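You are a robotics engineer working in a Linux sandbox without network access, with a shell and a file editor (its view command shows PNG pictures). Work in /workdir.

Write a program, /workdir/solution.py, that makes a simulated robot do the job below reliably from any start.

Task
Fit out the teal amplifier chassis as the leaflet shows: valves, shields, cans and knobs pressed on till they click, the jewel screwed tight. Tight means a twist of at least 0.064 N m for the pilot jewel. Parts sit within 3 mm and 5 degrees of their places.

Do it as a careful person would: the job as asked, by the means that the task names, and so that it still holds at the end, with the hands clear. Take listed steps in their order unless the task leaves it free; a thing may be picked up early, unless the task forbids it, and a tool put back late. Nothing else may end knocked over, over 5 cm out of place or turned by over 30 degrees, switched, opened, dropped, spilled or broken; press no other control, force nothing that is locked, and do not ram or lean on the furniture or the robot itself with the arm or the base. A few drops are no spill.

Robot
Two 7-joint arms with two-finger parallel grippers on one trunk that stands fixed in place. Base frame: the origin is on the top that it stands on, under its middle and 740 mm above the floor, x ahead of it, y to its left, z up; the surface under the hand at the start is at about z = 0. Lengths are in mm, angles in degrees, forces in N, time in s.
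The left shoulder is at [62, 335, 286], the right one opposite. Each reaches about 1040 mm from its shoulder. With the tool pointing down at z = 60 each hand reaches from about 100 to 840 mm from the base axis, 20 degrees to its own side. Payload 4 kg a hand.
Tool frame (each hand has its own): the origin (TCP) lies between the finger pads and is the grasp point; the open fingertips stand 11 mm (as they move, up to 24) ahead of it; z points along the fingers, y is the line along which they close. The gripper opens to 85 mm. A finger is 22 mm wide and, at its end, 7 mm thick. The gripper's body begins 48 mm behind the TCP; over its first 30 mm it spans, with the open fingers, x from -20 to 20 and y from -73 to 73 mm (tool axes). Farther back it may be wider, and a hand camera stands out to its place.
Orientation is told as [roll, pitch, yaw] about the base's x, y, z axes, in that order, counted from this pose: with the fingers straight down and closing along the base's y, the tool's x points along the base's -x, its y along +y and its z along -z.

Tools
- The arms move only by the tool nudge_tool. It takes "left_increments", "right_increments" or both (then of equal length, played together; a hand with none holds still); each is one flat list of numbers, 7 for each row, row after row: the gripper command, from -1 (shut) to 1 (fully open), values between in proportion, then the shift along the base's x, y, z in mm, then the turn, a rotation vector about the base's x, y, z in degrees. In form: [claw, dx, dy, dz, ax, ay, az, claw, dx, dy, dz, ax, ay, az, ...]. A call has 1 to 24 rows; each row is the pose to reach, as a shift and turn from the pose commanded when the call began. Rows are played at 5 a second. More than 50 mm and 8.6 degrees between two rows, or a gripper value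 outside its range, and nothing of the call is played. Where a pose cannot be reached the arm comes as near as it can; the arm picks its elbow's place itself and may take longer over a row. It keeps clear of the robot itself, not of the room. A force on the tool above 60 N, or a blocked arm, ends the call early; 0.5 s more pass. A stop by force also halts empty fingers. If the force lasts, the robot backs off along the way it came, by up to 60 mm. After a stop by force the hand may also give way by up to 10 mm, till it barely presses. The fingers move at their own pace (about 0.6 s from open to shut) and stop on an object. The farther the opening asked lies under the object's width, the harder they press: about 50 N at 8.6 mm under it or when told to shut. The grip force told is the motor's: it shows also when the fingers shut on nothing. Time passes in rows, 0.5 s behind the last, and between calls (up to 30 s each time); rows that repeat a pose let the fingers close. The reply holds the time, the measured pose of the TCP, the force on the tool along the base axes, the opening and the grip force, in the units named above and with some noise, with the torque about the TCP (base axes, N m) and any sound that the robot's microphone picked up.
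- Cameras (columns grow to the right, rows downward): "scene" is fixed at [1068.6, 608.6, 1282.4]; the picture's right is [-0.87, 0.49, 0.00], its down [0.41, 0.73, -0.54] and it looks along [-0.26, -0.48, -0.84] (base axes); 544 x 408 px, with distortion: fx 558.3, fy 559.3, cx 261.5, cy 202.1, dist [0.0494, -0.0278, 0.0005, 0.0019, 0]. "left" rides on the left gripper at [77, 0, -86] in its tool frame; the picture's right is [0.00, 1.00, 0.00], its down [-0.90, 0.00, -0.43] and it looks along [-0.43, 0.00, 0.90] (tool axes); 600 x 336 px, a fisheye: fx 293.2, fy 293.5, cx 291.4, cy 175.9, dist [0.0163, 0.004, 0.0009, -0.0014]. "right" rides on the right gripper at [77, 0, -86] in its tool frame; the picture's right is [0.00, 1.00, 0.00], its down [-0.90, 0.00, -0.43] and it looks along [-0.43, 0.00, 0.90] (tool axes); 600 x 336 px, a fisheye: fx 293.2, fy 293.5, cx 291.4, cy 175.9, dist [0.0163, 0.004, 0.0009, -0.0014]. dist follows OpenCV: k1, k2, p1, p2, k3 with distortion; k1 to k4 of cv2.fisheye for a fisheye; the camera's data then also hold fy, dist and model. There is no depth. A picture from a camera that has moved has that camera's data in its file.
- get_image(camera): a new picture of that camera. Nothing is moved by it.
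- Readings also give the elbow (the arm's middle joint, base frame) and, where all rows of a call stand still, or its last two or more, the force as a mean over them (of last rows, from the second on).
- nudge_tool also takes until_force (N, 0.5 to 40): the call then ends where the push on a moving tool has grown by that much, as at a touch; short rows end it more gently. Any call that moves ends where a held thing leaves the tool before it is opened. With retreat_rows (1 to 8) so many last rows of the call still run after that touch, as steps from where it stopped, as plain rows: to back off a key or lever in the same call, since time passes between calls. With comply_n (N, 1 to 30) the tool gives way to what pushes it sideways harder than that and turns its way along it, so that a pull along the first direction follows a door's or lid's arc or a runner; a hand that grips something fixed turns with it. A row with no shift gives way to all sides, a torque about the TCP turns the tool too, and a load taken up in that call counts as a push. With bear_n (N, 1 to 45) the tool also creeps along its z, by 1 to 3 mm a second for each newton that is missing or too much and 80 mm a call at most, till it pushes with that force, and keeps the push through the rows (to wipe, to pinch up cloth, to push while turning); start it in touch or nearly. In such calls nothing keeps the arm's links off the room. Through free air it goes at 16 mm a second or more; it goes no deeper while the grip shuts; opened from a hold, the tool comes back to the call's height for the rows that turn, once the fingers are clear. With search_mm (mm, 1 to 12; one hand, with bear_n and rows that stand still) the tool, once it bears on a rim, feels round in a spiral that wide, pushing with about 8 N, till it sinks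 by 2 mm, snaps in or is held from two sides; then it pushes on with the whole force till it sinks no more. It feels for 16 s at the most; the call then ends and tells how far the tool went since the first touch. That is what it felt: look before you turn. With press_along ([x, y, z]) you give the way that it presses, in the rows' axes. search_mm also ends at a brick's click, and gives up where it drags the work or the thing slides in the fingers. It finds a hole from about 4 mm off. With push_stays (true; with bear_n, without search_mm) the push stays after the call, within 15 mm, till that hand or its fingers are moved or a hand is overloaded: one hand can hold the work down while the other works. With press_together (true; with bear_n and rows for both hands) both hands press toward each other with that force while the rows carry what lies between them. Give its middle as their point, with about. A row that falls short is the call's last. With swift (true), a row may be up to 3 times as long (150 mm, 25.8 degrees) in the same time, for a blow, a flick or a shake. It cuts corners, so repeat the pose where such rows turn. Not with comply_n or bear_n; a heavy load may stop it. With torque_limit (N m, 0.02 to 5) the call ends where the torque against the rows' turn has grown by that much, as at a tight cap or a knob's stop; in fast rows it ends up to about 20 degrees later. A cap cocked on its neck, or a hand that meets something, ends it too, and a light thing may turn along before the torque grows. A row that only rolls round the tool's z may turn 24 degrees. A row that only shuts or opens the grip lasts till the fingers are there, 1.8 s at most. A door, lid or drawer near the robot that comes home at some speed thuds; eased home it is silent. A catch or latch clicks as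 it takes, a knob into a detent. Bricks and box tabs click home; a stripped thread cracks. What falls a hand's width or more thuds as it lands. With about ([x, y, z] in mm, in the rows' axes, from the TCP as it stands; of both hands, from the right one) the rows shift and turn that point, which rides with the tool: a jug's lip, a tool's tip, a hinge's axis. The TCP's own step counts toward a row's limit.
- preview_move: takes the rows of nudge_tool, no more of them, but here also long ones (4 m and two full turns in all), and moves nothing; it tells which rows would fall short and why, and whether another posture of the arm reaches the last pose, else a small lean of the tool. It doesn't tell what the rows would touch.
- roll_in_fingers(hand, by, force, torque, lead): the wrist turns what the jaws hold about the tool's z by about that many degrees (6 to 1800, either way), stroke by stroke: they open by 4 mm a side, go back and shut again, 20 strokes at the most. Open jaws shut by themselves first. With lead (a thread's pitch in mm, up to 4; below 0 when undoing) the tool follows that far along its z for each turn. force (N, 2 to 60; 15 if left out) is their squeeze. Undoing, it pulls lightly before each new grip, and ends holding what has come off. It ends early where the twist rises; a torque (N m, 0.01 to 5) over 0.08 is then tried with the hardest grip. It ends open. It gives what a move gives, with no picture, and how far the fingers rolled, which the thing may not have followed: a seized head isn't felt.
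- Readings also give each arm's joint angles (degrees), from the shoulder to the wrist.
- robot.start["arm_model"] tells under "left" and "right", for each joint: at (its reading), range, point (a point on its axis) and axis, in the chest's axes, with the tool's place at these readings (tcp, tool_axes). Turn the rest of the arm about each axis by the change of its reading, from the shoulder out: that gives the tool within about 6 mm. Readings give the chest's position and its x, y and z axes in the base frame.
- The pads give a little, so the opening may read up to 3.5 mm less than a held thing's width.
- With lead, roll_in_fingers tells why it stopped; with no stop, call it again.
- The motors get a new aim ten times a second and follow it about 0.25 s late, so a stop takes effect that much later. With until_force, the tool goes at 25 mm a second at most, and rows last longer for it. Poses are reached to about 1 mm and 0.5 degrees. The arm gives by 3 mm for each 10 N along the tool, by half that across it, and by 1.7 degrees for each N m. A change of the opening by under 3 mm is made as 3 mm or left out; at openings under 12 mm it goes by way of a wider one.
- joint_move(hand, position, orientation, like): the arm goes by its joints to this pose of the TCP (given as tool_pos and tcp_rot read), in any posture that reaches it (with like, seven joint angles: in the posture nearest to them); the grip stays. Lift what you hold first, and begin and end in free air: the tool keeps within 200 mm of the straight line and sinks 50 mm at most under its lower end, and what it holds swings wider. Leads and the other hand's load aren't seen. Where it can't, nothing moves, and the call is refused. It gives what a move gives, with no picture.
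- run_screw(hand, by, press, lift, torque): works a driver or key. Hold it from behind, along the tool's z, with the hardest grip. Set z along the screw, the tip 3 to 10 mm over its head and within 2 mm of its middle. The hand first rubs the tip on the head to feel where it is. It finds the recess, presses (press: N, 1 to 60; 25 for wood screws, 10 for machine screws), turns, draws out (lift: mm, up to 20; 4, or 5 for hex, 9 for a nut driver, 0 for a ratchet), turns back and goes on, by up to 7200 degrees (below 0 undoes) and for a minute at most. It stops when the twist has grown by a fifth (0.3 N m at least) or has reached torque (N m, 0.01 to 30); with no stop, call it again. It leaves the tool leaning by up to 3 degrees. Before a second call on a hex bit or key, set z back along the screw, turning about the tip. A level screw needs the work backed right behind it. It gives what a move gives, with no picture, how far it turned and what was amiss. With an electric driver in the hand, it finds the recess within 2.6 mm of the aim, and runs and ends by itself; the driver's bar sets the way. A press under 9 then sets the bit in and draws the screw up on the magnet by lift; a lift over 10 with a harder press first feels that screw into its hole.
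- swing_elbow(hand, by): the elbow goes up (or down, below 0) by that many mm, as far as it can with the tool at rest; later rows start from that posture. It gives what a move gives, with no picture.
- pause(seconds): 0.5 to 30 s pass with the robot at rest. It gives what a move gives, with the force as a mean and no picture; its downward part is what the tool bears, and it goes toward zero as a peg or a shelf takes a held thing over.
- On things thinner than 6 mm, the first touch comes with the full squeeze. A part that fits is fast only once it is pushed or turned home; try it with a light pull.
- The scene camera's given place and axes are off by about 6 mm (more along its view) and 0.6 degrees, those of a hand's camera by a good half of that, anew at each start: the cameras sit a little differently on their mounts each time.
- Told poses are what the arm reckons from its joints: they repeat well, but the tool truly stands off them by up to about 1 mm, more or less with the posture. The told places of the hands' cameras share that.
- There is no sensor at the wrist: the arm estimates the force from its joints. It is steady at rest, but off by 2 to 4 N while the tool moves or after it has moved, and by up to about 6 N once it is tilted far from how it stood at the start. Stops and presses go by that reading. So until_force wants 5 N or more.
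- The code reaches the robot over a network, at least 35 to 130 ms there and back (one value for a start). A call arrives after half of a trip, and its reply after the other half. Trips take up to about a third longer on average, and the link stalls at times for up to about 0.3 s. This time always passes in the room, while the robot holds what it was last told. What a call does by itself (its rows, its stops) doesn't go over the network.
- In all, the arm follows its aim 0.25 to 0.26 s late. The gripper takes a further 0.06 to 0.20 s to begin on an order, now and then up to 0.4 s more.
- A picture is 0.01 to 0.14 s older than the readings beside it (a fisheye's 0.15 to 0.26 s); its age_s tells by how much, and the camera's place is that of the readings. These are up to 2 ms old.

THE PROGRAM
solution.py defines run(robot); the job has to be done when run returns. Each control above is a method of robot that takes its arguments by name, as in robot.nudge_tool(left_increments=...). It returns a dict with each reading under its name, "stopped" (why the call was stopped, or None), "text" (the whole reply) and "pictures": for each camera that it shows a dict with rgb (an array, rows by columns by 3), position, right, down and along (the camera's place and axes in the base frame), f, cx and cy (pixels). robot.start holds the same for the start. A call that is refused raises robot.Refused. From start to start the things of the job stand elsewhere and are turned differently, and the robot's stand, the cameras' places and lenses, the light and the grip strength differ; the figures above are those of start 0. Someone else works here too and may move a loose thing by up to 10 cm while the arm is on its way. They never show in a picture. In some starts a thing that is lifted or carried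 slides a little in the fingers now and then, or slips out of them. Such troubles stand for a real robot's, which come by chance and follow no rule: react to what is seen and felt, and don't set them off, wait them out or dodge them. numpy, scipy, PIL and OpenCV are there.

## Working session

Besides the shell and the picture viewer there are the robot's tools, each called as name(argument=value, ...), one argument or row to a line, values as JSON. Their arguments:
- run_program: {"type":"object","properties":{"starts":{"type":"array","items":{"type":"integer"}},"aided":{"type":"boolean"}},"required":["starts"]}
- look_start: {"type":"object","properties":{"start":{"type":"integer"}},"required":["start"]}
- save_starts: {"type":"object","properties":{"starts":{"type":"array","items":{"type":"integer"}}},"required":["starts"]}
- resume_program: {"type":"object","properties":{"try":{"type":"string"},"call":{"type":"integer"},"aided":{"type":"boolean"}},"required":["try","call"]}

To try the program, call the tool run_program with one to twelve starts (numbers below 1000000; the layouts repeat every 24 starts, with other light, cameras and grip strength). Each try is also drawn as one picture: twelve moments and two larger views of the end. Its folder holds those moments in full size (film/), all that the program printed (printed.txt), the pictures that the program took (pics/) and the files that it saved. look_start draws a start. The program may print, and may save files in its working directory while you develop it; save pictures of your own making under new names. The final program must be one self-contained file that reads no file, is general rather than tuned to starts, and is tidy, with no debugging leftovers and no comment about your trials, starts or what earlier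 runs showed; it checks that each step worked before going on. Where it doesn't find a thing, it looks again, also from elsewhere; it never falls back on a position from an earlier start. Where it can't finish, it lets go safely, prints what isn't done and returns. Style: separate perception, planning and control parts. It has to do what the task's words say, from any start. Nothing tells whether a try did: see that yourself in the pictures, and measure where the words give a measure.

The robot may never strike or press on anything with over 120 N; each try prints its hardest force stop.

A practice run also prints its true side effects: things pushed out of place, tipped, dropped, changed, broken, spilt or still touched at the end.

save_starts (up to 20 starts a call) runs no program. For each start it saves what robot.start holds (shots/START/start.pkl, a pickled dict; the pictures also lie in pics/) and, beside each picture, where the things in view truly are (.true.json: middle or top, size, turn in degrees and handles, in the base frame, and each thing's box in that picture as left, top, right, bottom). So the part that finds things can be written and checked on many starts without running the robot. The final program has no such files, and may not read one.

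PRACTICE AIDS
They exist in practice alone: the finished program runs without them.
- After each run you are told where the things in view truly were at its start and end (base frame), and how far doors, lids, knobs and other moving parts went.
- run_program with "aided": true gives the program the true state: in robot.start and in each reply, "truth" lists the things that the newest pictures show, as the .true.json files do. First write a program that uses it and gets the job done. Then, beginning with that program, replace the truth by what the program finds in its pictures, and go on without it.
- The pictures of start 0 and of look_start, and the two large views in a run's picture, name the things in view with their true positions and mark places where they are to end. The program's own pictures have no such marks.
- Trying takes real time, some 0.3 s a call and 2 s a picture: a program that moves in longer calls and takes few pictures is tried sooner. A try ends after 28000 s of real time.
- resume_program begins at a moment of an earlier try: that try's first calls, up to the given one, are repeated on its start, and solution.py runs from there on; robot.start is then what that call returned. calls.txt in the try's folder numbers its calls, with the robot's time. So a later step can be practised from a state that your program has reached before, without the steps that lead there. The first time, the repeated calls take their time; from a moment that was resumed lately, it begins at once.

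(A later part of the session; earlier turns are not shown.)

```bash
cd /workdir && tail -3 dev/nets/n6.log; ps aux | grep train | head; wc -l src/*.py
```

```text
agent     2241  0.0  0.0   4320  2676 ?        S    17:44   0:00 grep train
   256 src/a_models.py
    49 src/b1_camera.py
    60 src/b2_network.py
   135 src/b3_view.py
   135 src/b4_fit.py
   136 src/b5_bench.py
    86 src/c_kinematics.py
   101 src/d1_routes.py
   145 src/d2_grasps.py
   116 src/d3_planner.py
   181 src/e_control.py
   365 src/f_job.py
   959 src/z_weights.py
  2724 total
```

```bash
cd /workdir && cat src/f_job.py
```

```text
# ======================================================================================
# The job
# ======================================================================================

ABOVE_EVERYTHING = Obstacles([(pose_of((0, 0, 268), np.eye(3)), (2000, 2000, 4))])
SURVEY_DISTANCE, CLOSE_DISTANCE, HAND_DISTANCE = 385.0, 195.0, 140.0
DAB_FORCE, GRIP_PUSH, TIP_PUSH = 16.0, 44.0, 53.0
JEWEL_TORQUE = 0.18
DAB_ROUNDS, DABS_A_ROUND, MOST_SETBACKS, MOST_MOVES = 3, 8, 9, 25


class Job:
    def __init__(self, robot):
        self.arms = {side: Arm(robot, side) for side in SHOULDERS}
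        self.bench = Bench()
        self.planner = Planner(self.bench)
        self.inspected, self.surveys, self.counted, self.lost_chassis = [], 0, 0, False
        self.setbacks, self.moves = collections.Counter(), collections.Counter()

    # Getting about and looking

    def travel(self, arm, goal, obstacles):
        for attempt in range(4):
            arm.raise_elbow()
            if arm.is_tangled or arm.sag > 60 or attempt == 2:
                arm.untangle()
            legs = plan_route(arm.side, arm.pose, goal, arm.twist, arm.spheres, obstacles)
            if legs is None or arm.is_tangled:
                raise Setback("there is no free way")
            arm.follow(legs)
            if arm.held and not arm.is_holding:
                raise Setback("the part slipped out")
            if arm.reply["stopped"]:
                self.lost_chassis = True
                raise Setback("the arm touched something on its way")
            if arm.is_at(goal) and not arm.is_tangled:
                return
        raise Setback("the arm fell short")

    def park(self, arm, obstacles):
        outward = np.sign(SHOULDERS[arm.side][1])
        goal = pose_of((480, 560 * outward, 310), turn(UP, 180) @ TOOL_DOWN)
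        if not arm.is_at(goal, 30, 180):
            self.travel(arm, goal, obstacles)

    def take_turn(self, side, obstacles):
        """The arm of one side, with the other out of its way."""
        for other in self.arms.values():
            if other.side != side:
                self.park(other, obstacles)
        return self.arms[side]

    def look(self, arm, wishes, distance, obstacles, spread=False):
        """Views for wishes of (target, direction to see it from, tool pose to stay near or None)."""
        views, used = [], []
        for target, direction, like in wishes:
            like = arm.pose if like is None else like
            plan = plan_look(arm.side, like, target, direction, distance, arm.spheres, obstacles, used if spread else ())
            if plan:
                with contextlib.suppress(Setback):
                    self.travel(arm, plan[0], obstacles)
                    views.append(arm.view(plan[2]))
                    used.append(plan[1])
        return views

    def survey(self):
        """Look over the whole bench from above, each arm taking its own side, and each time from other places."""
        obstacles = ABOVE_EVERYTHING if self.bench.chassis is None else self.bench.obstacles()
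        views, straying = [], min(self.surveys, 3) / 3
        for side in SHOULDERS:
            arm, outward = self.take_turn(side, obstacles), np.sign(SHOULDERS[side][1])
            if not arm.held:
                arm.set_opening(FULL_OPENING)
            across = np.array([60, 240, 420]) * outward
            targets = [np.array([x, y, 0]) for row, x in enumerate((770, 600, 440, 300)) for y in across[::(-1) ** (row + 1)]]
            strays = straying * self.planner.chance.uniform(-1, 1, (len(targets), 3)) * (1 - UP)
            like = pose_of(np.zeros(3), turn(UP, 180) @ TOOL_DOWN)
            wishes = [(target + 50 * stray, unit(UP + 0.4 * stray[[1, 0, 2]]), like) for target, stray in zip(targets, strays)]
            views += self.look(arm, wishes, SURVEY_DISTANCE - 70 * straying, obstacles)
        self.surveys += 1
        if not self.bench.locate(views):
            raise Setback("the chassis is not in sight")
        self.bench.check_fitted(views)
        self.bench.update(views)
        self.inspected, self.counted, self.lost_chassis = [], self.bench.part_count, False
        return views

    def circle_chassis(self, side):
        """Close views of the chassis from all round."""
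        obstacles = self.bench.obstacles()
        wishes = [(apply(self.bench.chassis, [(x, 10, DECK_TOP)])[0], turn(UP, 2 * yaw) @ unit([0.5, 0, 1]),
                   pose_of(np.zeros(3), turn(UP, yaw) @ TOOL_DOWN))
                  for x, yaw in zip((-80, 60, -30, 90, -80, 30), range(55, 306, 50))]
        return self.look(self.take_turn(side, obstacles), wishes, CLOSE_DISTANCE, obstacles)

    def get_to_know_bench(self):
        """Survey the bench, learn from the chassis how the cameras sit on the hands, and read the survey anew with that."""
        views = self.survey()
        close_views = self.circle_chassis("right") + self.circle_chassis("left")
        cameras = [arm.camera for arm in self.arms.values()]
        chassis = fit_layout(self.bench.chassis, self.bench.landmarks(), close_views, cameras, (12, 6, 3, 1.5))[0]
        self.bench.locate(views)
        self.bench.chassis, self.bench.loose = chassis, []
        self.bench.update(views + close_views)
        self.counted = self.bench.part_count

    def inspect(self, side, part):
        """Look closely at a part from three sides, two of them toward its ends."""
        obstacles = self.bench.obstacles()
        arm = self.take_turn(side, obstacles)
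        level = frame_along(part.axis)[:, 1]
        lengthwise = np.cross(level, UP)
        slant = 1.1 if part.kind is SHIELD and part.tilt > 45 else 0.55
        directions = [unit(UP + slant * lengthwise), unit(UP + 0.3 * level), unit(UP - slant * lengthwise)]
        views = self.look(arm, [(part.centre, direction, None) for direction in directions], CLOSE_DISTANCE, obstacles, True)
        self.inspected += [body for body in self.bench.update(views) if np.linalg.norm(body.centre - part.centre) < 50]
        if part in self.bench.loose:
            self.bench.loose.remove(part)
        if not self.inspected:
            raise Setback("the part is not where it was")

    # Handling parts

    def check_held(self, arm, distance=HAND_DISTANCE):
        """Look at how the part sits in the fingers."""
        view = arm.view(distance, with_held=True)
        if not arm.is_holding:
            raise Setback("the part slipped out")
        seen = find_held(arm.held, view, arm.pose)
        if seen and np.linalg.norm(seen.at(0) - arm.held.at(0)) > 3:
            arm.held = seen
        return view

    def pick(self, move):
        part, arm = move.part, self.take_turn(move.side, self.bench.obstacles())
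        arm.set_opening(widest_opening(part, move.grasp, self.bench.obstacles(part)))
        self.travel(arm, shifted(move.grasp, UP * HOVER), self.bench.obstacles())
        seen, explained = fit_body(part, [arm.view(HAND_DISTANCE + HOVER)], (0.5, 0.5, 0.1, 0.3, 0.6))
        self.planner.balked.append(part.centre)
        if explained < 12 or np.linalg.norm(seen.centre - part.centre) > 3.5:
            raise Setback("the part is not where it was")
        if arm.feel_to(move.grasp) > 3:
            raise Setback("something is in the fingers' way")
        arm.set_opening(0)
        arm.held = centred_in_hand(part, arm.pose)
        if not arm.is_holding:
            raise Setback("the fingers missed the part")
        self.planner.balked.pop()
        self.bench.loose.remove(part)
        arm.rise(max(HOVER, hover_for(part.kind)))
        arm.sounds = ""
        return arm

    def hold_over(self, arm, goal, hover):
        """The tool pose that has the held part at a height over a goal, in the goal's attitude."""
        holds = Holds(goal, np.linalg.inv(arm.held.frame)[None], self.bench.obstacles(), hover, (arm.side,), -1.0)
        if holds.merit[arm.side][0] == -np.inf:
            raise Setback("the part cannot be set down there from this grip")
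        return shifted(holds.poses[arm.side][0], UP * hover)

    def let_go(self, arm):
        """Open the fingers and lift them. Returns the part as it was held last."""
        part = arm.held.moved(arm.pose)
        arm.set_opening(widest_opening(part, arm.pose, self.bench.obstacles()))
        arm.held = None
        arm.rise(HOVER)
        return part

    def set_down(self, arm, goal):
        self.travel(arm, self.hold_over(arm, goal, 25), self.bench.obstacles())
        self.check_held(arm)
        target = tool_for(arm.held, goal, arm.pose)
        arm.follow([glide(arm.pose, shifted(target, UP * 10))])
        arm.feel_to(shifted(target, UP * -6), 1.5)
        self.bench.loose.append(Body(goal.kind, self.let_go(arm).centre, goal.axis, 1.0))

    def line_up(self, arm, place):
        """Bring the held part over its place, looking from high above and from close by. Returns the seated tool pose."""
        hover = hover_for(place.kind)
        for rise, distance in ((100 - hover, HAND_DISTANCE + 30), (0, HAND_DISTANCE)):
            goal = shifted(self.hold_over(arm, self.bench.seat(place), hover), UP * rise)
            self.travel(arm, within_reach(arm.side, goal, 715) if rise else goal, self.bench.obstacles())
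            if not self.bench.refit_chassis(self.check_held(arm, distance)):
                self.lost_chassis = True
                raise Setback("the chassis is not where it was")
        return tool_for(arm.held, self.bench.seat(place), arm.pose)

    def dab(self, arm, search, seated):
        """Set the held part on its mount at the search's next spot. Whether it has gone in; if not, it is lifted again."""
        place, seat = search.place, self.bench.seat(search.place).at(0)
        spot = search.next_spot(seat[:2], seated[:2, 1])
        if arm.feel_to(shifted(seated, (*(spot - seat[:2]), max(search.rim, place.rim) + 4))) > 5:
            raise Setback("something is in the part's way")
        arm.tare()
        arm.push(DAB_FORCE, seated[2, 3] - 5)
        height = arm.held.moved(arm.pose).at(0)[2] - seat[2]
        if place.kind.plug and search.is_low(height):
            arm.push(DAB_FORCE + 12, seated[2, 3] - 5)
        elif place.kind in (KNOB, JEWEL) and not search.is_in(height):
            search.dabs.append((spot, spot, height))
            arm.feel_round(4, 12)
            height = arm.held.moved(arm.pose).at(0)[2] - seat[2]
        search.dabs.append((spot, arm.held.moved(arm.pose).at(0)[:2], height))
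        if "snap" in arm.sounds or height > -5 and search.is_in(height):
            return True
        arm.lift_off(max(search.rim, place.rim) + 4 - height)
        if "pop" in arm.sounds or not arm.is_holding or height <= -5:
            arm.rise(hover_for(place.kind))
            raise Setback("the part has come adrift")
        return False

    def find_mouth(self, arm, place):
        """Dab the held part on its mount till it sinks in, and look again now and then. Returns the seated tool pose."""
        search = foot = None
        for _ in range(DAB_ROUNDS):
            seated = self.line_up(arm, place)
            if search is None or np.linalg.norm(arm.held.at(0) - foot) > 2:
                search, foot = MouthSearch(place), arm.held.at(0)
            for _ in range(2 if place.kind in (KNOB, JEWEL) else DABS_A_ROUND):
                if self.dab(arm, search, seated):
                    return seated
            arm.rise(hover_for(place.kind))
        raise Setback("the part did not find the mouth of its mount")

    def leave_on_mount(self, arm, place, height):
        """Let go of a part that stands in its mount's mouth, some height over its seat."""
        self.let_go(arm)
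        part = self.bench.seat(place).moved(pose_of(UP * height, np.eye(3)))
        self.bench.loose.append(part)
        return part

    def press_on(self, arm, place, seated):
        """Press a part on till it clicks: by the grip, and with the fingertips where that is not firm enough."""
        arm.push(GRIP_PUSH, seated[2, 3] - 6)
        part = self.leave_on_mount(arm, place, 2)
        if "snap" not in arm.sounds:
            plan = plan_press(part, self.bench.obstacles(part))
            if plan is None:
                raise Setback("the part's top is out of reach")
            arm = self.take_turn(plan[0], self.bench.obstacles())
            self.travel(arm, shifted(plan[1], UP * 20), self.bench.obstacles())
            arm.set_opening(press_opening(part.kind))
            arm.tare()
            arm.feel_to(shifted(plan[1], UP * -12), 2)
            arm.push(TIP_PUSH, plan[1][2, 3] - 14)
            arm.rise(HOVER)
            if "snap" not in arm.sounds:
                raise Setback("the part did not click")
        self.bench.loose.remove(part)

    def screw_on(self, arm, place, seated):
        """Turn the jewel on, stroke by stroke, till it is found tight twice running."""
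        part = self.leave_on_mount(arm, place, 1.5)
        plan = plan_strokes(part, self.bench.obstacles(part))
        if plan is None:
            raise Setback("there is no room to turn the jewel")
        side, start, stroke = plan
        arm = self.take_turn(side, self.bench.obstacles())
        self.travel(arm, shifted(start, UP * 20), self.bench.obstacles())
        arm.set_opening(part.kind.width + 10)
        if arm.feel_to(start) > 3:
            raise Setback("something is in the fingers' way")
        turned, tight_strokes = 0, 0
        while tight_strokes < 2:
            if turned > 2500:
                raise Setback("the jewel does not come tight")
            arm.follow([glide(arm.pose, start)])
            angle, tight = arm.roll(stroke, JEWEL_TORQUE)
            turned, tight_strokes = turned + max(angle, 5), (tight_strokes + 1) * tight
        arm.rise(HOVER)
        self.bench.loose.remove(part)

    def free_hand(self, arm):
        """Put down what an arm still holds, at the worst right below it, and lift the fingers clear."""
        for stop in self.planner.stops_for(arm.held.moved(arm.pose)) if arm.is_holding else ():
            with contextlib.suppress(Setback):
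                if arm.is_holding:
                    self.set_down(arm, stop)
        if arm.is_holding:
            arm.feel_to(shifted(arm.pose, -UP * arm.pose[2, 3]))
            self.bench.loose.append(self.let_go(arm))
        elif arm.held or arm.pose[2, 3] < 200:
            arm.set_opening(max(arm.reading("width") + 6, 30))
            arm.held = None
            arm.rise(HOVER)

    def recover(self, place):
        """After a setback: free the hands, and look over the bench if something may have come adrift."""
        popped = any("pop" in arm.sounds for arm in self.arms.values())
        if popped:
            self.bench.fitted = [other for other in self.bench.fitted if other.xy != place.xy]
        for arm in self.arms.values():
            arm.sounds = ""
            if self.lost_chassis and arm.is_holding:
                arm.rise(100)
            else:
                self.free_hand(arm)
        self.inspected = []
        if popped or self.lost_chassis:
            self.survey()

    # The leaflet's steps

    def next_place(self):
        """Of the first step that is not done, the place with the fewest setbacks; far ones come before near ones."""
        for step in LEAFLET_STEPS:
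            if places := [place for place in step if place not in self.bench.fitted]:
                return min(places, key=lambda place: (self.setbacks[place] // 2, -round(self.bench.seat(place).centre[0] / 30)))
        return None

    def advance(self, place):
        """Do the next thing toward filling a place: look for a part, inspect it, or move it."""
        for arm in self.arms.values():
            if arm.held:
                self.free_hand(arm)
        if self.bench.part_count < min(self.counted, PART_COUNT):
            self.survey()
        move = self.planner.next_move(place, 0.4 * self.setbacks[place], self.inspected)
        if move is None:
            self.survey()
            raise Setback("no part is at hand")
        if move.part not in self.inspected:
            return self.inspect(move.side, move.part)
        self.inspected = []
        arm = self.pick(move)
        if not move.final:
            return self.set_down(arm, move.goal)
        seated = self.find_mouth(arm, place)
        (self.screw_on if place.kind is JEWEL else self.press_on)(arm, place, seated)
        self.bench.fitted.append(place)

    def work(self):
        for _ in range(3):
            with contextlib.suppress(Setback):
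                if self.bench.chassis is None:
                    self.get_to_know_bench()
        while self.bench.chassis is not None and (place := self.next_place()):
            self.moves[place] += 1
            if self.setbacks[place] >= MOST_SETBACKS or self.moves[place] > MOST_MOVES:
                break
            try:
                self.advance(place)
                if not self.next_place():
                    self.bench.check_fitted(self.circle_chassis("left" if self.bench.chassis[1, 3] > 0 else "right"))
            except Setback as setback:
                print(f"{place.kind.name}: {setback}")
                self.setbacks[place] += 1
                with contextlib.suppress(Setback):
                    self.recover(place)

    def stand_back(self):
        for arm in self.arms.values():
            with contextlib.suppress(Setback):
                self.free_hand(arm)
                self.park(arm, ABOVE_EVERYTHING if self.bench.chassis is None else self.bench.obstacles())


def run(robot):
    job = Job(robot)
    job.work()
    job.stand_back()
    missing = [place.kind.name for step in LEAFLET_STEPS for place in step if place not in job.bench.fitted]
    print("Not fitted: " + ", ".join(missing) if missing else "All parts are fitted.")
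```

```bash
cd /workdir && cat src/e_control.py src/d2_grasps.py
```

```text
# ======================================================================================
# Control
# ======================================================================================

class Setback(Exception):
    """A step that did not go as planned."""


class Arm:
    """One arm with its gripper and its camera.

    `held` is the part in its fingers, in the tool's frame. `aim` is the commanded pose while the tool
    presses on something; otherwise moves are reckoned from the measured pose.
    """

    TOUCH = 8.0
    GIVE = 0.3
    SAFE_HEIGHT = 380.0
    ELBOW_DRIFT = (-0.2, 0, 0, 0, 0.3, 0, -0.15)

    def __init__(self, robot, side):
        self.robot, self.side, self.reply = robot, side, robot.start
        self.model, self.camera = robot.start["arm_model"][side], Camera()
        self.opening, self.held, self.aim = FULL_OPENING, None, None
        self.unloaded, self.sounds = np.zeros(3), ""

    def reading(self, name):
        return self.reply[f"{self.side}_{name}"]

    @property
    def pose(self):
        rotation = Rotation.from_euler("xyz", self.reading("tcp_rot"), degrees=True).as_matrix() @ TOOL_DOWN
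        return pose_of(self.reading("tool_pos"), rotation)

    @property
    def twist(self):
        """The last joint's angle, counted about the tool's z."""
        return np.sign(np.dot(self.model["axis"][6], self.model["tool_axes"][2])) * self.reading("joint angles")[6]

    @property
    def sag(self):
        """How far the elbow is below its top, where routes are planned to have it."""
        return Posture(self.side, self.pose).elbow[2] - self.reading("elbow")[2]

    @property
    def is_tangled(self):
        """Whether the shoulder or the wrist is turned inside out."""
        joints = self.reading("joint angles")
        return joints[1] < 0 or joints[5] < 0

    @property
    def spheres(self):
        return hand_spheres(max(self.reading("width"), self.opening), self.held)

    @property
    def is_holding(self):
        """Whether the fingers are as far apart as the held part needs."""
        if self.held is None:
            return False
        slack = self.reading("width") - self.held.span([0, 1, 0])
        return self.held.kind.width - 2 * self.held.kind.radius - 6 < slack < 3

    def is_at(self, goal, distance=2.0, angle=1.5):
        offset = np.linalg.inv(goal) @ self.pose
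        return np.linalg.norm(offset[:3, 3]) < distance and np.linalg.norm(turn_vector(offset[:3, :3])) < angle

    def order(self, control, **arguments):
        try:
            self.reply = getattr(self.robot, control)(**arguments)
        except self.robot.Refused as refusal:
            raise Setback(f"the robot refused: {refusal}") from None
        self.sounds += "".join(line for line in self.reply["text"].splitlines() if line.startswith("heard"))
        self.aim = None

    def view(self, distance, with_held=False):
        picture = self.robot.get_image(camera=self.side)["pictures"][self.side]
        return View(picture, self.camera, self.reading("width"), distance, None if with_held else self.held)

    def play(self, poses, **options):
        """Play poses as rows. False if the robot stopped before their end."""
        for first in range(0, len(poses), 24):
            chunk, here = np.asarray(poses[first:first + 24]), self.pose if self.aim is None else self.aim
            rows = np.column_stack([np.full(len(chunk), 2 * self.opening / FULL_OPENING - 1), chunk[:, :3, 3] - here[:3, 3],
                                    turn_vector(chunk[:, :3, :3] @ here[:3, :3].T)])
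            self.order("nudge_tool", **{f"{self.side}_increments": rows.ravel().tolist()}, **options)
            if self.reply["stopped"]:
                return False
        return True

    def follow(self, legs):
        """Go along the legs of a route, with a short rest at each corner: briskly, but slower when coming down low.

        The elbow drifts from its top as the other joints turn, so the way is gone in stages, and it is raised after each.
        """
        poses, was_tangled = [self.pose], self.is_tangled
        for leg in legs:
            sinking = (np.diff(leg[:, 2, 3], prepend=leg[0, 2, 3]) < -5) & (leg[:, 2, 3] < 210)
            for pose in (*leg[sinking | (np.arange(len(leg))[::-1] % 3 == 0)], leg[-1]):
                poses += list(glide(poses[-1], pose, 42, 8))
        posture = Posture(self.side, np.array(poses))
        drift = np.cumsum(abs(wrap(np.diff(posture.joints, axis=0)) @ self.ELBOW_DRIFT))
        for stage in np.split(np.array(poses[1:]), np.flatnonzero(np.diff(drift // 32)) + 1):
            for chunk in np.array_split(stage, np.ceil(len(stage) / 24)):
                if not self.play(chunk) or not self.is_at(chunk[-1], 4, 1.3):
                    return
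            if self.is_tangled and not was_tangled:
                return
            self.raise_elbow()

    def raise_elbow(self):
        if self.sag > 15 and not self.is_tangled:
            with contextlib.suppress(Setback):
                self.order("swing_elbow", hand=self.side, by=float(self.sag))

    def tool_at(self, joints):
        """The tool's pose for some joint angles."""
        pose = pose_of(self.reply["chest position"], np.transpose(self.reply["chest axes"]))
        for point, axis, change in zip(self.model["point"], self.model["axis"], joints - self.model["at"]):
            pose = pose @ pose_of(point - turn(axis, change) @ point, turn(axis, change))
        return pose @ pose_of(self.model["tcp"], np.transpose(self.model["tool_axes"]))

    def untangle(self):
        """Raise the arm, and there turn it, by short moves of its joints, into the posture that routes are planned for."""
        self.rise(max(self.SAFE_HEIGHT - self.pose[2, 3], 0))
        present = np.array(self.reading("joint angles"))
        raised = np.array([0, 18, 0, 80, 0, 35, 0])
        for start, goal in itertools.pairwise((present, raised + present * (raised == 0), raised)):
            for joints in np.linspace(start, goal, int(abs(goal - start).max() / 30) + 2)[1:]:
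                pose = self.tool_at(joints)
                orientation = Rotation.from_matrix(pose[:3, :3] @ TOOL_DOWN).as_euler("xyz", degrees=True)
                with contextlib.suppress(Setback):
                    self.order("joint_move", hand=self.side, position=pose[:3, 3].tolist(), orientation=orientation.tolist(),
                               like=joints.tolist())

    def rise(self, height):
        self.follow([within_reach(self.side, glide(self.pose, shifted(self.pose, UP * height), 6))])

    def lift_off(self, height):
        """Take the push off and lift the tool straight up by a small height."""
        here = self.pose if self.aim is None else self.aim
        self.play([shifted(here, UP * (self.pose[2, 3] - here[2, 3] + height))] * 2)

    def feel_to(self, goal, step=4.0, force=TOUCH):
        """Go straight to a pose but stop at a touch. Returns how far short of it the tool is."""
        self.play(glide(self.pose, goal, step), until_force=force)
        return np.linalg.norm(self.pose[:3, 3] - goal[:3, 3])

    def set_opening(self, opening):
        self.opening = float(min(opening, FULL_OPENING))
        self.play([self.pose] * 2)

    def tare(self):
        """Take the present force as that of the free tool, and forget what was heard."""
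        self.unloaded, self.sounds = np.array(self.reading("force")), ""

    def push(self, force, floor):
        """Push down, giving way to the sides, till something snaps in, the force is reached or the TCP is down at a height."""
        for _ in range(25):
            load = self.reading("force") - self.unloaded
            if "snap" in self.sounds or load[2] > force - 2 or self.pose[2, 3] < floor:
                break
            sideways = unit(load * (1 - UP)) * max(np.hypot(*load[:2]) - 2.5, 0)
            step = self.GIVE * (0.8 * sideways - np.clip(force - load[2] + 2, 7, 14) * UP)
            aim = shifted(self.pose if self.aim is None else self.aim, step)
            if not self.play([shifted(aim, -step / 2), aim, aim]):
                break
            self.aim = aim

    def feel_round(self, radius, force):
        """Rub the held part on what it touches, in a spiral, till it sinks in."""
        self.play([self.pose if self.aim is None else self.aim] * 5, bear_n=force, search_mm=radius, press_along=[0, 0, -1])

    def roll(self, angle, torque):
        """Screw what stands between the fingers. Returns the angle turned and whether the twist has risen to the torque."""
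        self.order("roll_in_fingers", hand=self.side, by=float(angle), force=15, torque=torque, lead=1)
        self.opening, why = self.reading("width"), self.reply["stopped"]
        if why and "torque asked" not in why:
            raise Setback(f"the screwing stopped: {why}")
        return self.reply["fingers rolled"], bool(why)


ROLLS = pose_of(np.zeros(3), turn(UP, np.arange(0, 360, 15)))
HOVER = 45.0
SLIM_MARGIN, WIDE_MARGIN = 6.0, 16.0


@functools.cache
def grips_of(kind):
    """Tool poses in a part's frame that hold it across its axis, and how firm and balanced each hold is."""
    lean, height, past = np.array(list(itertools.product(range(-165, 181, 15), np.linspace(*kind.hold, 7), (-1, 2, 5, 10)))).T
    rotations, tip = turn([0, 1, 0], lean) @ TOOL_DOWN, tip_ahead(kind.width)
    grips = pose_of(UP * (height - kind.length / 2)[:, None] - rotations[:, :, 2] * (tip - past)[:, None], rotations)
    heights = np.arange(*kind.hold) + 0.5 - kind.length / 2
    line = apply(np.linalg.inv(grips), heights[:, None] * UP)
    touched = (abs(line[..., 0]) < PAD_HALF_WIDTH - 1) & (line[..., 2] < tip - 1) & (line[..., 2] > tip - PAD_LENGTH)
    length = touched.sum(axis=1)
    offset = abs(touched @ heights) / np.maximum(length, 1)
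    room = Obstacles(bodies=[Body(kind, np.zeros(3))]).gap(grips, hand_spheres(2 * kind.radius + SLIM_MARGIN))
    usable = (length >= 7) & (room > 1.5)
    return grips[usable], (4 * np.minimum(length / min(20, len(heights) - 4), 1) - offset / 12)[usable]


def end_grips_of(kind):
    """Tool poses in a part's frame that hold it by its two ends, and how firm each hold is."""
    flip, past, beside = np.array(list(itertools.product((-90, 90), (3, 5, 8), (-7, -4, 0, 4, 7)))).T
    rotations = turn([1, 0, 0], flip)
    positions = rotations[:, :, 0] * beside[:, None] - rotations[:, :, 2] * (tip_ahead(kind.length) - past)[:, None]
    return pose_of(positions, rotations), past / 4 - abs(beside) / 5


def widest_opening(part, pose, obstacles):
    """The widest useful opening for which the hand is about as clear as it can be."""
    openings = np.minimum(part.span(pose[:3, 1]) + np.linspace(WIDE_MARGIN + 6, SLIM_MARGIN, 7), FULL_OPENING)
    gaps = np.array([obstacles.gap(pose, hand_spheres(opening), 4) for opening in openings])
    return openings[np.argmax(gaps > gaps.max() - 0.8)]


class Holds:
    """How well each arm can hold a body in its place with each of some grips, and the tool poses for that."""

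    def __init__(self, body, grips, obstacles, hover=HOVER, sides=tuple(SHOULDERS), least_gap=1.2):
        self.body, self.merit, self.poses = body, {}, {}
        poses = body.frame @ ROLLS[:, None] @ grips
        lean, slant = angle_between(poses[..., :3, 2], -UP), abs(poses[..., 2, 1])
        ease = {side: np.minimum(Posture(side, poses).ease, Posture(side, shifted(poses, UP * hover)).ease) for side in sides}
        left = (lean < 68) & (slant < 0.72) & (np.max(list(ease.values()), axis=0) > 0)
        span = body.span(poses[0, 0, :3, 1])
        slim, gaps = hand_spheres(span + SLIM_MARGIN), np.zeros((2,) + lean.shape)
        left[left] = obstacles.gap(poses[left], slim[slim[:, 3] < 1], 2) > least_gap
        gaps[0, left] = obstacles.gap(poses[left], slim, 4)
        left &= gaps[0] > least_gap
        left[left] = is_open_above(poses[left], slim[slim[:, 3] > 7], obstacles)
        wide = hand_spheres(span + WIDE_MARGIN)
        gaps[1, left] = obstacles.gap(poses[left], wide[wide[:, 3] < 4], 4)
        for side in sides:
            able = left & (ease[side] > 0)
            able[able] = arm_gap(side, poses[able], wide[-1:], obstacles, 2) > least_gap
            merit = gaps[0] / 2.5 + np.maximum(gaps[1], 0) / 4 + np.minimum(ease[side], 15) / 8 - (lean / 45) ** 2 - 5 * slant
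            merit[~able] = -np.inf
            self.merit[side], self.poses[side] = merit.max(axis=0), poses[merit.argmax(axis=0), np.arange(len(grips))]

    def link(self, other, bonus=0):
        """The best way to carry the body from this place to the other's: (merit, side, grip's number)."""
        totals = {side: merit + other.merit[side] + bonus for side, merit in self.merit.items()}
        return max((total.max(), side, int(total.argmax())) for side, total in totals.items())


def tool_for(held, goal, tool):
    """The tool pose, turned as little as may be from the present one, that brings a held body to a goal."""
    axis = tool[:3, :3] @ held.axis
    rotation = turn(np.cross(axis, goal.axis), angle_between(axis, goal.axis)) @ tool[:3, :3]
    return pose_of(goal.centre - rotation @ held.centre, rotation)


def plan_press(part, obstacles):
    """The arm and the tool pose whose fingertips rest on a standing part's top, or None."""
    leans = np.arange(-40, 41, 8)
    rotations = turn([0, 1, 0], leans) @ TOOL_DOWN
    edges = np.column_stack([-np.sign(leans) * PAD_HALF_WIDTH, 0 * leans, np.full(len(leans), tip_ahead(press_opening(part.kind)))])
    holds = Holds(part, pose_of(UP * part.kind.length / 2 - np.einsum("nij,nj->ni", rotations, edges), rotations), obstacles)
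    merit, side, grip = holds.link(holds)
    return (side, holds.poses[side][grip]) if merit > -np.inf else None


def press_opening(kind):
    return 0.6 * kind.width


def plan_strokes(part, obstacles):
    """How to screw a standing part: the arm, the tool pose at the start of each stroke and the stroke's angle, or None.

    A leaning tool rolls about another axis than the part's, so its strokes are short.
    """
    spheres, options = hand_spheres(part.kind.width + 12), []
    for lean, stroke in itertools.product(range(-21, 22, 3), (90, 60, 40, 24, 12)):
        if stroke * lean ** 2 < 5500:
            rotation = turn([0, 1, 0], lean) @ TOOL_DOWN
            grip = pose_of(part.at(2.5 + abs(lean) / 6) - part.centre - rotation[:, 2] * tip_ahead(part.kind.width), rotation)
            poses = part.frame @ ROLLS[:, None] @ grip @ pose_of(np.zeros(3), turn(UP, np.linspace(-stroke / 2, stroke / 2, 7)))
            gaps = obstacles.gap(poses, spheres[spheres[:, 3] > 4], 8).min(axis=1)
            for side in SHOULDERS:
                ease = np.minimum(Posture(side, poses).ease, Posture(side, shifted(poses, UP * 20)).ease).min(axis=1)
                merits = np.where((gaps > 2) & (ease > 0), gaps + np.minimum(ease, 10) / 3 + stroke / 15 - abs(lean), -np.inf)
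                options.append((merits.max(), side, poses[merits.argmax(), 0], stroke))
    best = max(options, key=lambda option: option[0])
    return best[1:] if best[0] > -np.inf else None


class MouthSearch:
    """The dabs of a part's foot on its mount, and where to dab next. Heights are counted from the seat.

    A plug's socket draws it in from some way off, but lets it sink only a little before the catch. So a plug that
    lies low and does not click is dabbed aside once, to feel how high the rim is.
    """

    OFFSETS = np.array(list(itertools.product(np.arange(-6, 6.1, 0.25), repeat=2)))

    def __init__(self, place):
        self.place, self.dabs = place, []
        self.reach = 1.0 if place.kind is CAN else 1.6 if place.kind.plug else 0.8

    @property
    def rim(self):
        felt = max((height for _, _, height in self.dabs[-4:]), default=-np.inf)
        if self.place.kind.plug and len(self.dabs) > 1:
            return min(felt, self.place.rim + 4)
        return np.clip(felt, self.place.rim, self.place.rim + 4)

    def is_low(self, height):
        return height < self.rim - 1.8

    def is_in(self, height):
        if self.place.kind.plug:
            return len(self.dabs) > 1 and height < self.rim - 0.45 * (self.place.rim - 3)
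        return height < self.rim - 0.45 * self.place.rim

    def next_spot(self, aim, sideways):
        if len(self.dabs) == 1 and self.is_low(self.dabs[0][2]):
            return aim + 4.5 * unit(sideways)
        spots, chance = aim + self.OFFSETS, (1 + np.sum(self.OFFSETS ** 2, axis=1) / 5) ** -3
        for tried, ended, height in self.dabs:
            away = np.linalg.norm(spots - np.array([tried, ended])[:, None], axis=-1) / self.reach
            chance *= 1 + 1e4 * np.exp(-8 * away[1] ** 2) if self.is_in(height) else 1 - 0.95 * np.exp(-away.min(axis=0) ** 4)
        return spots[np.argmax(chance)]
```

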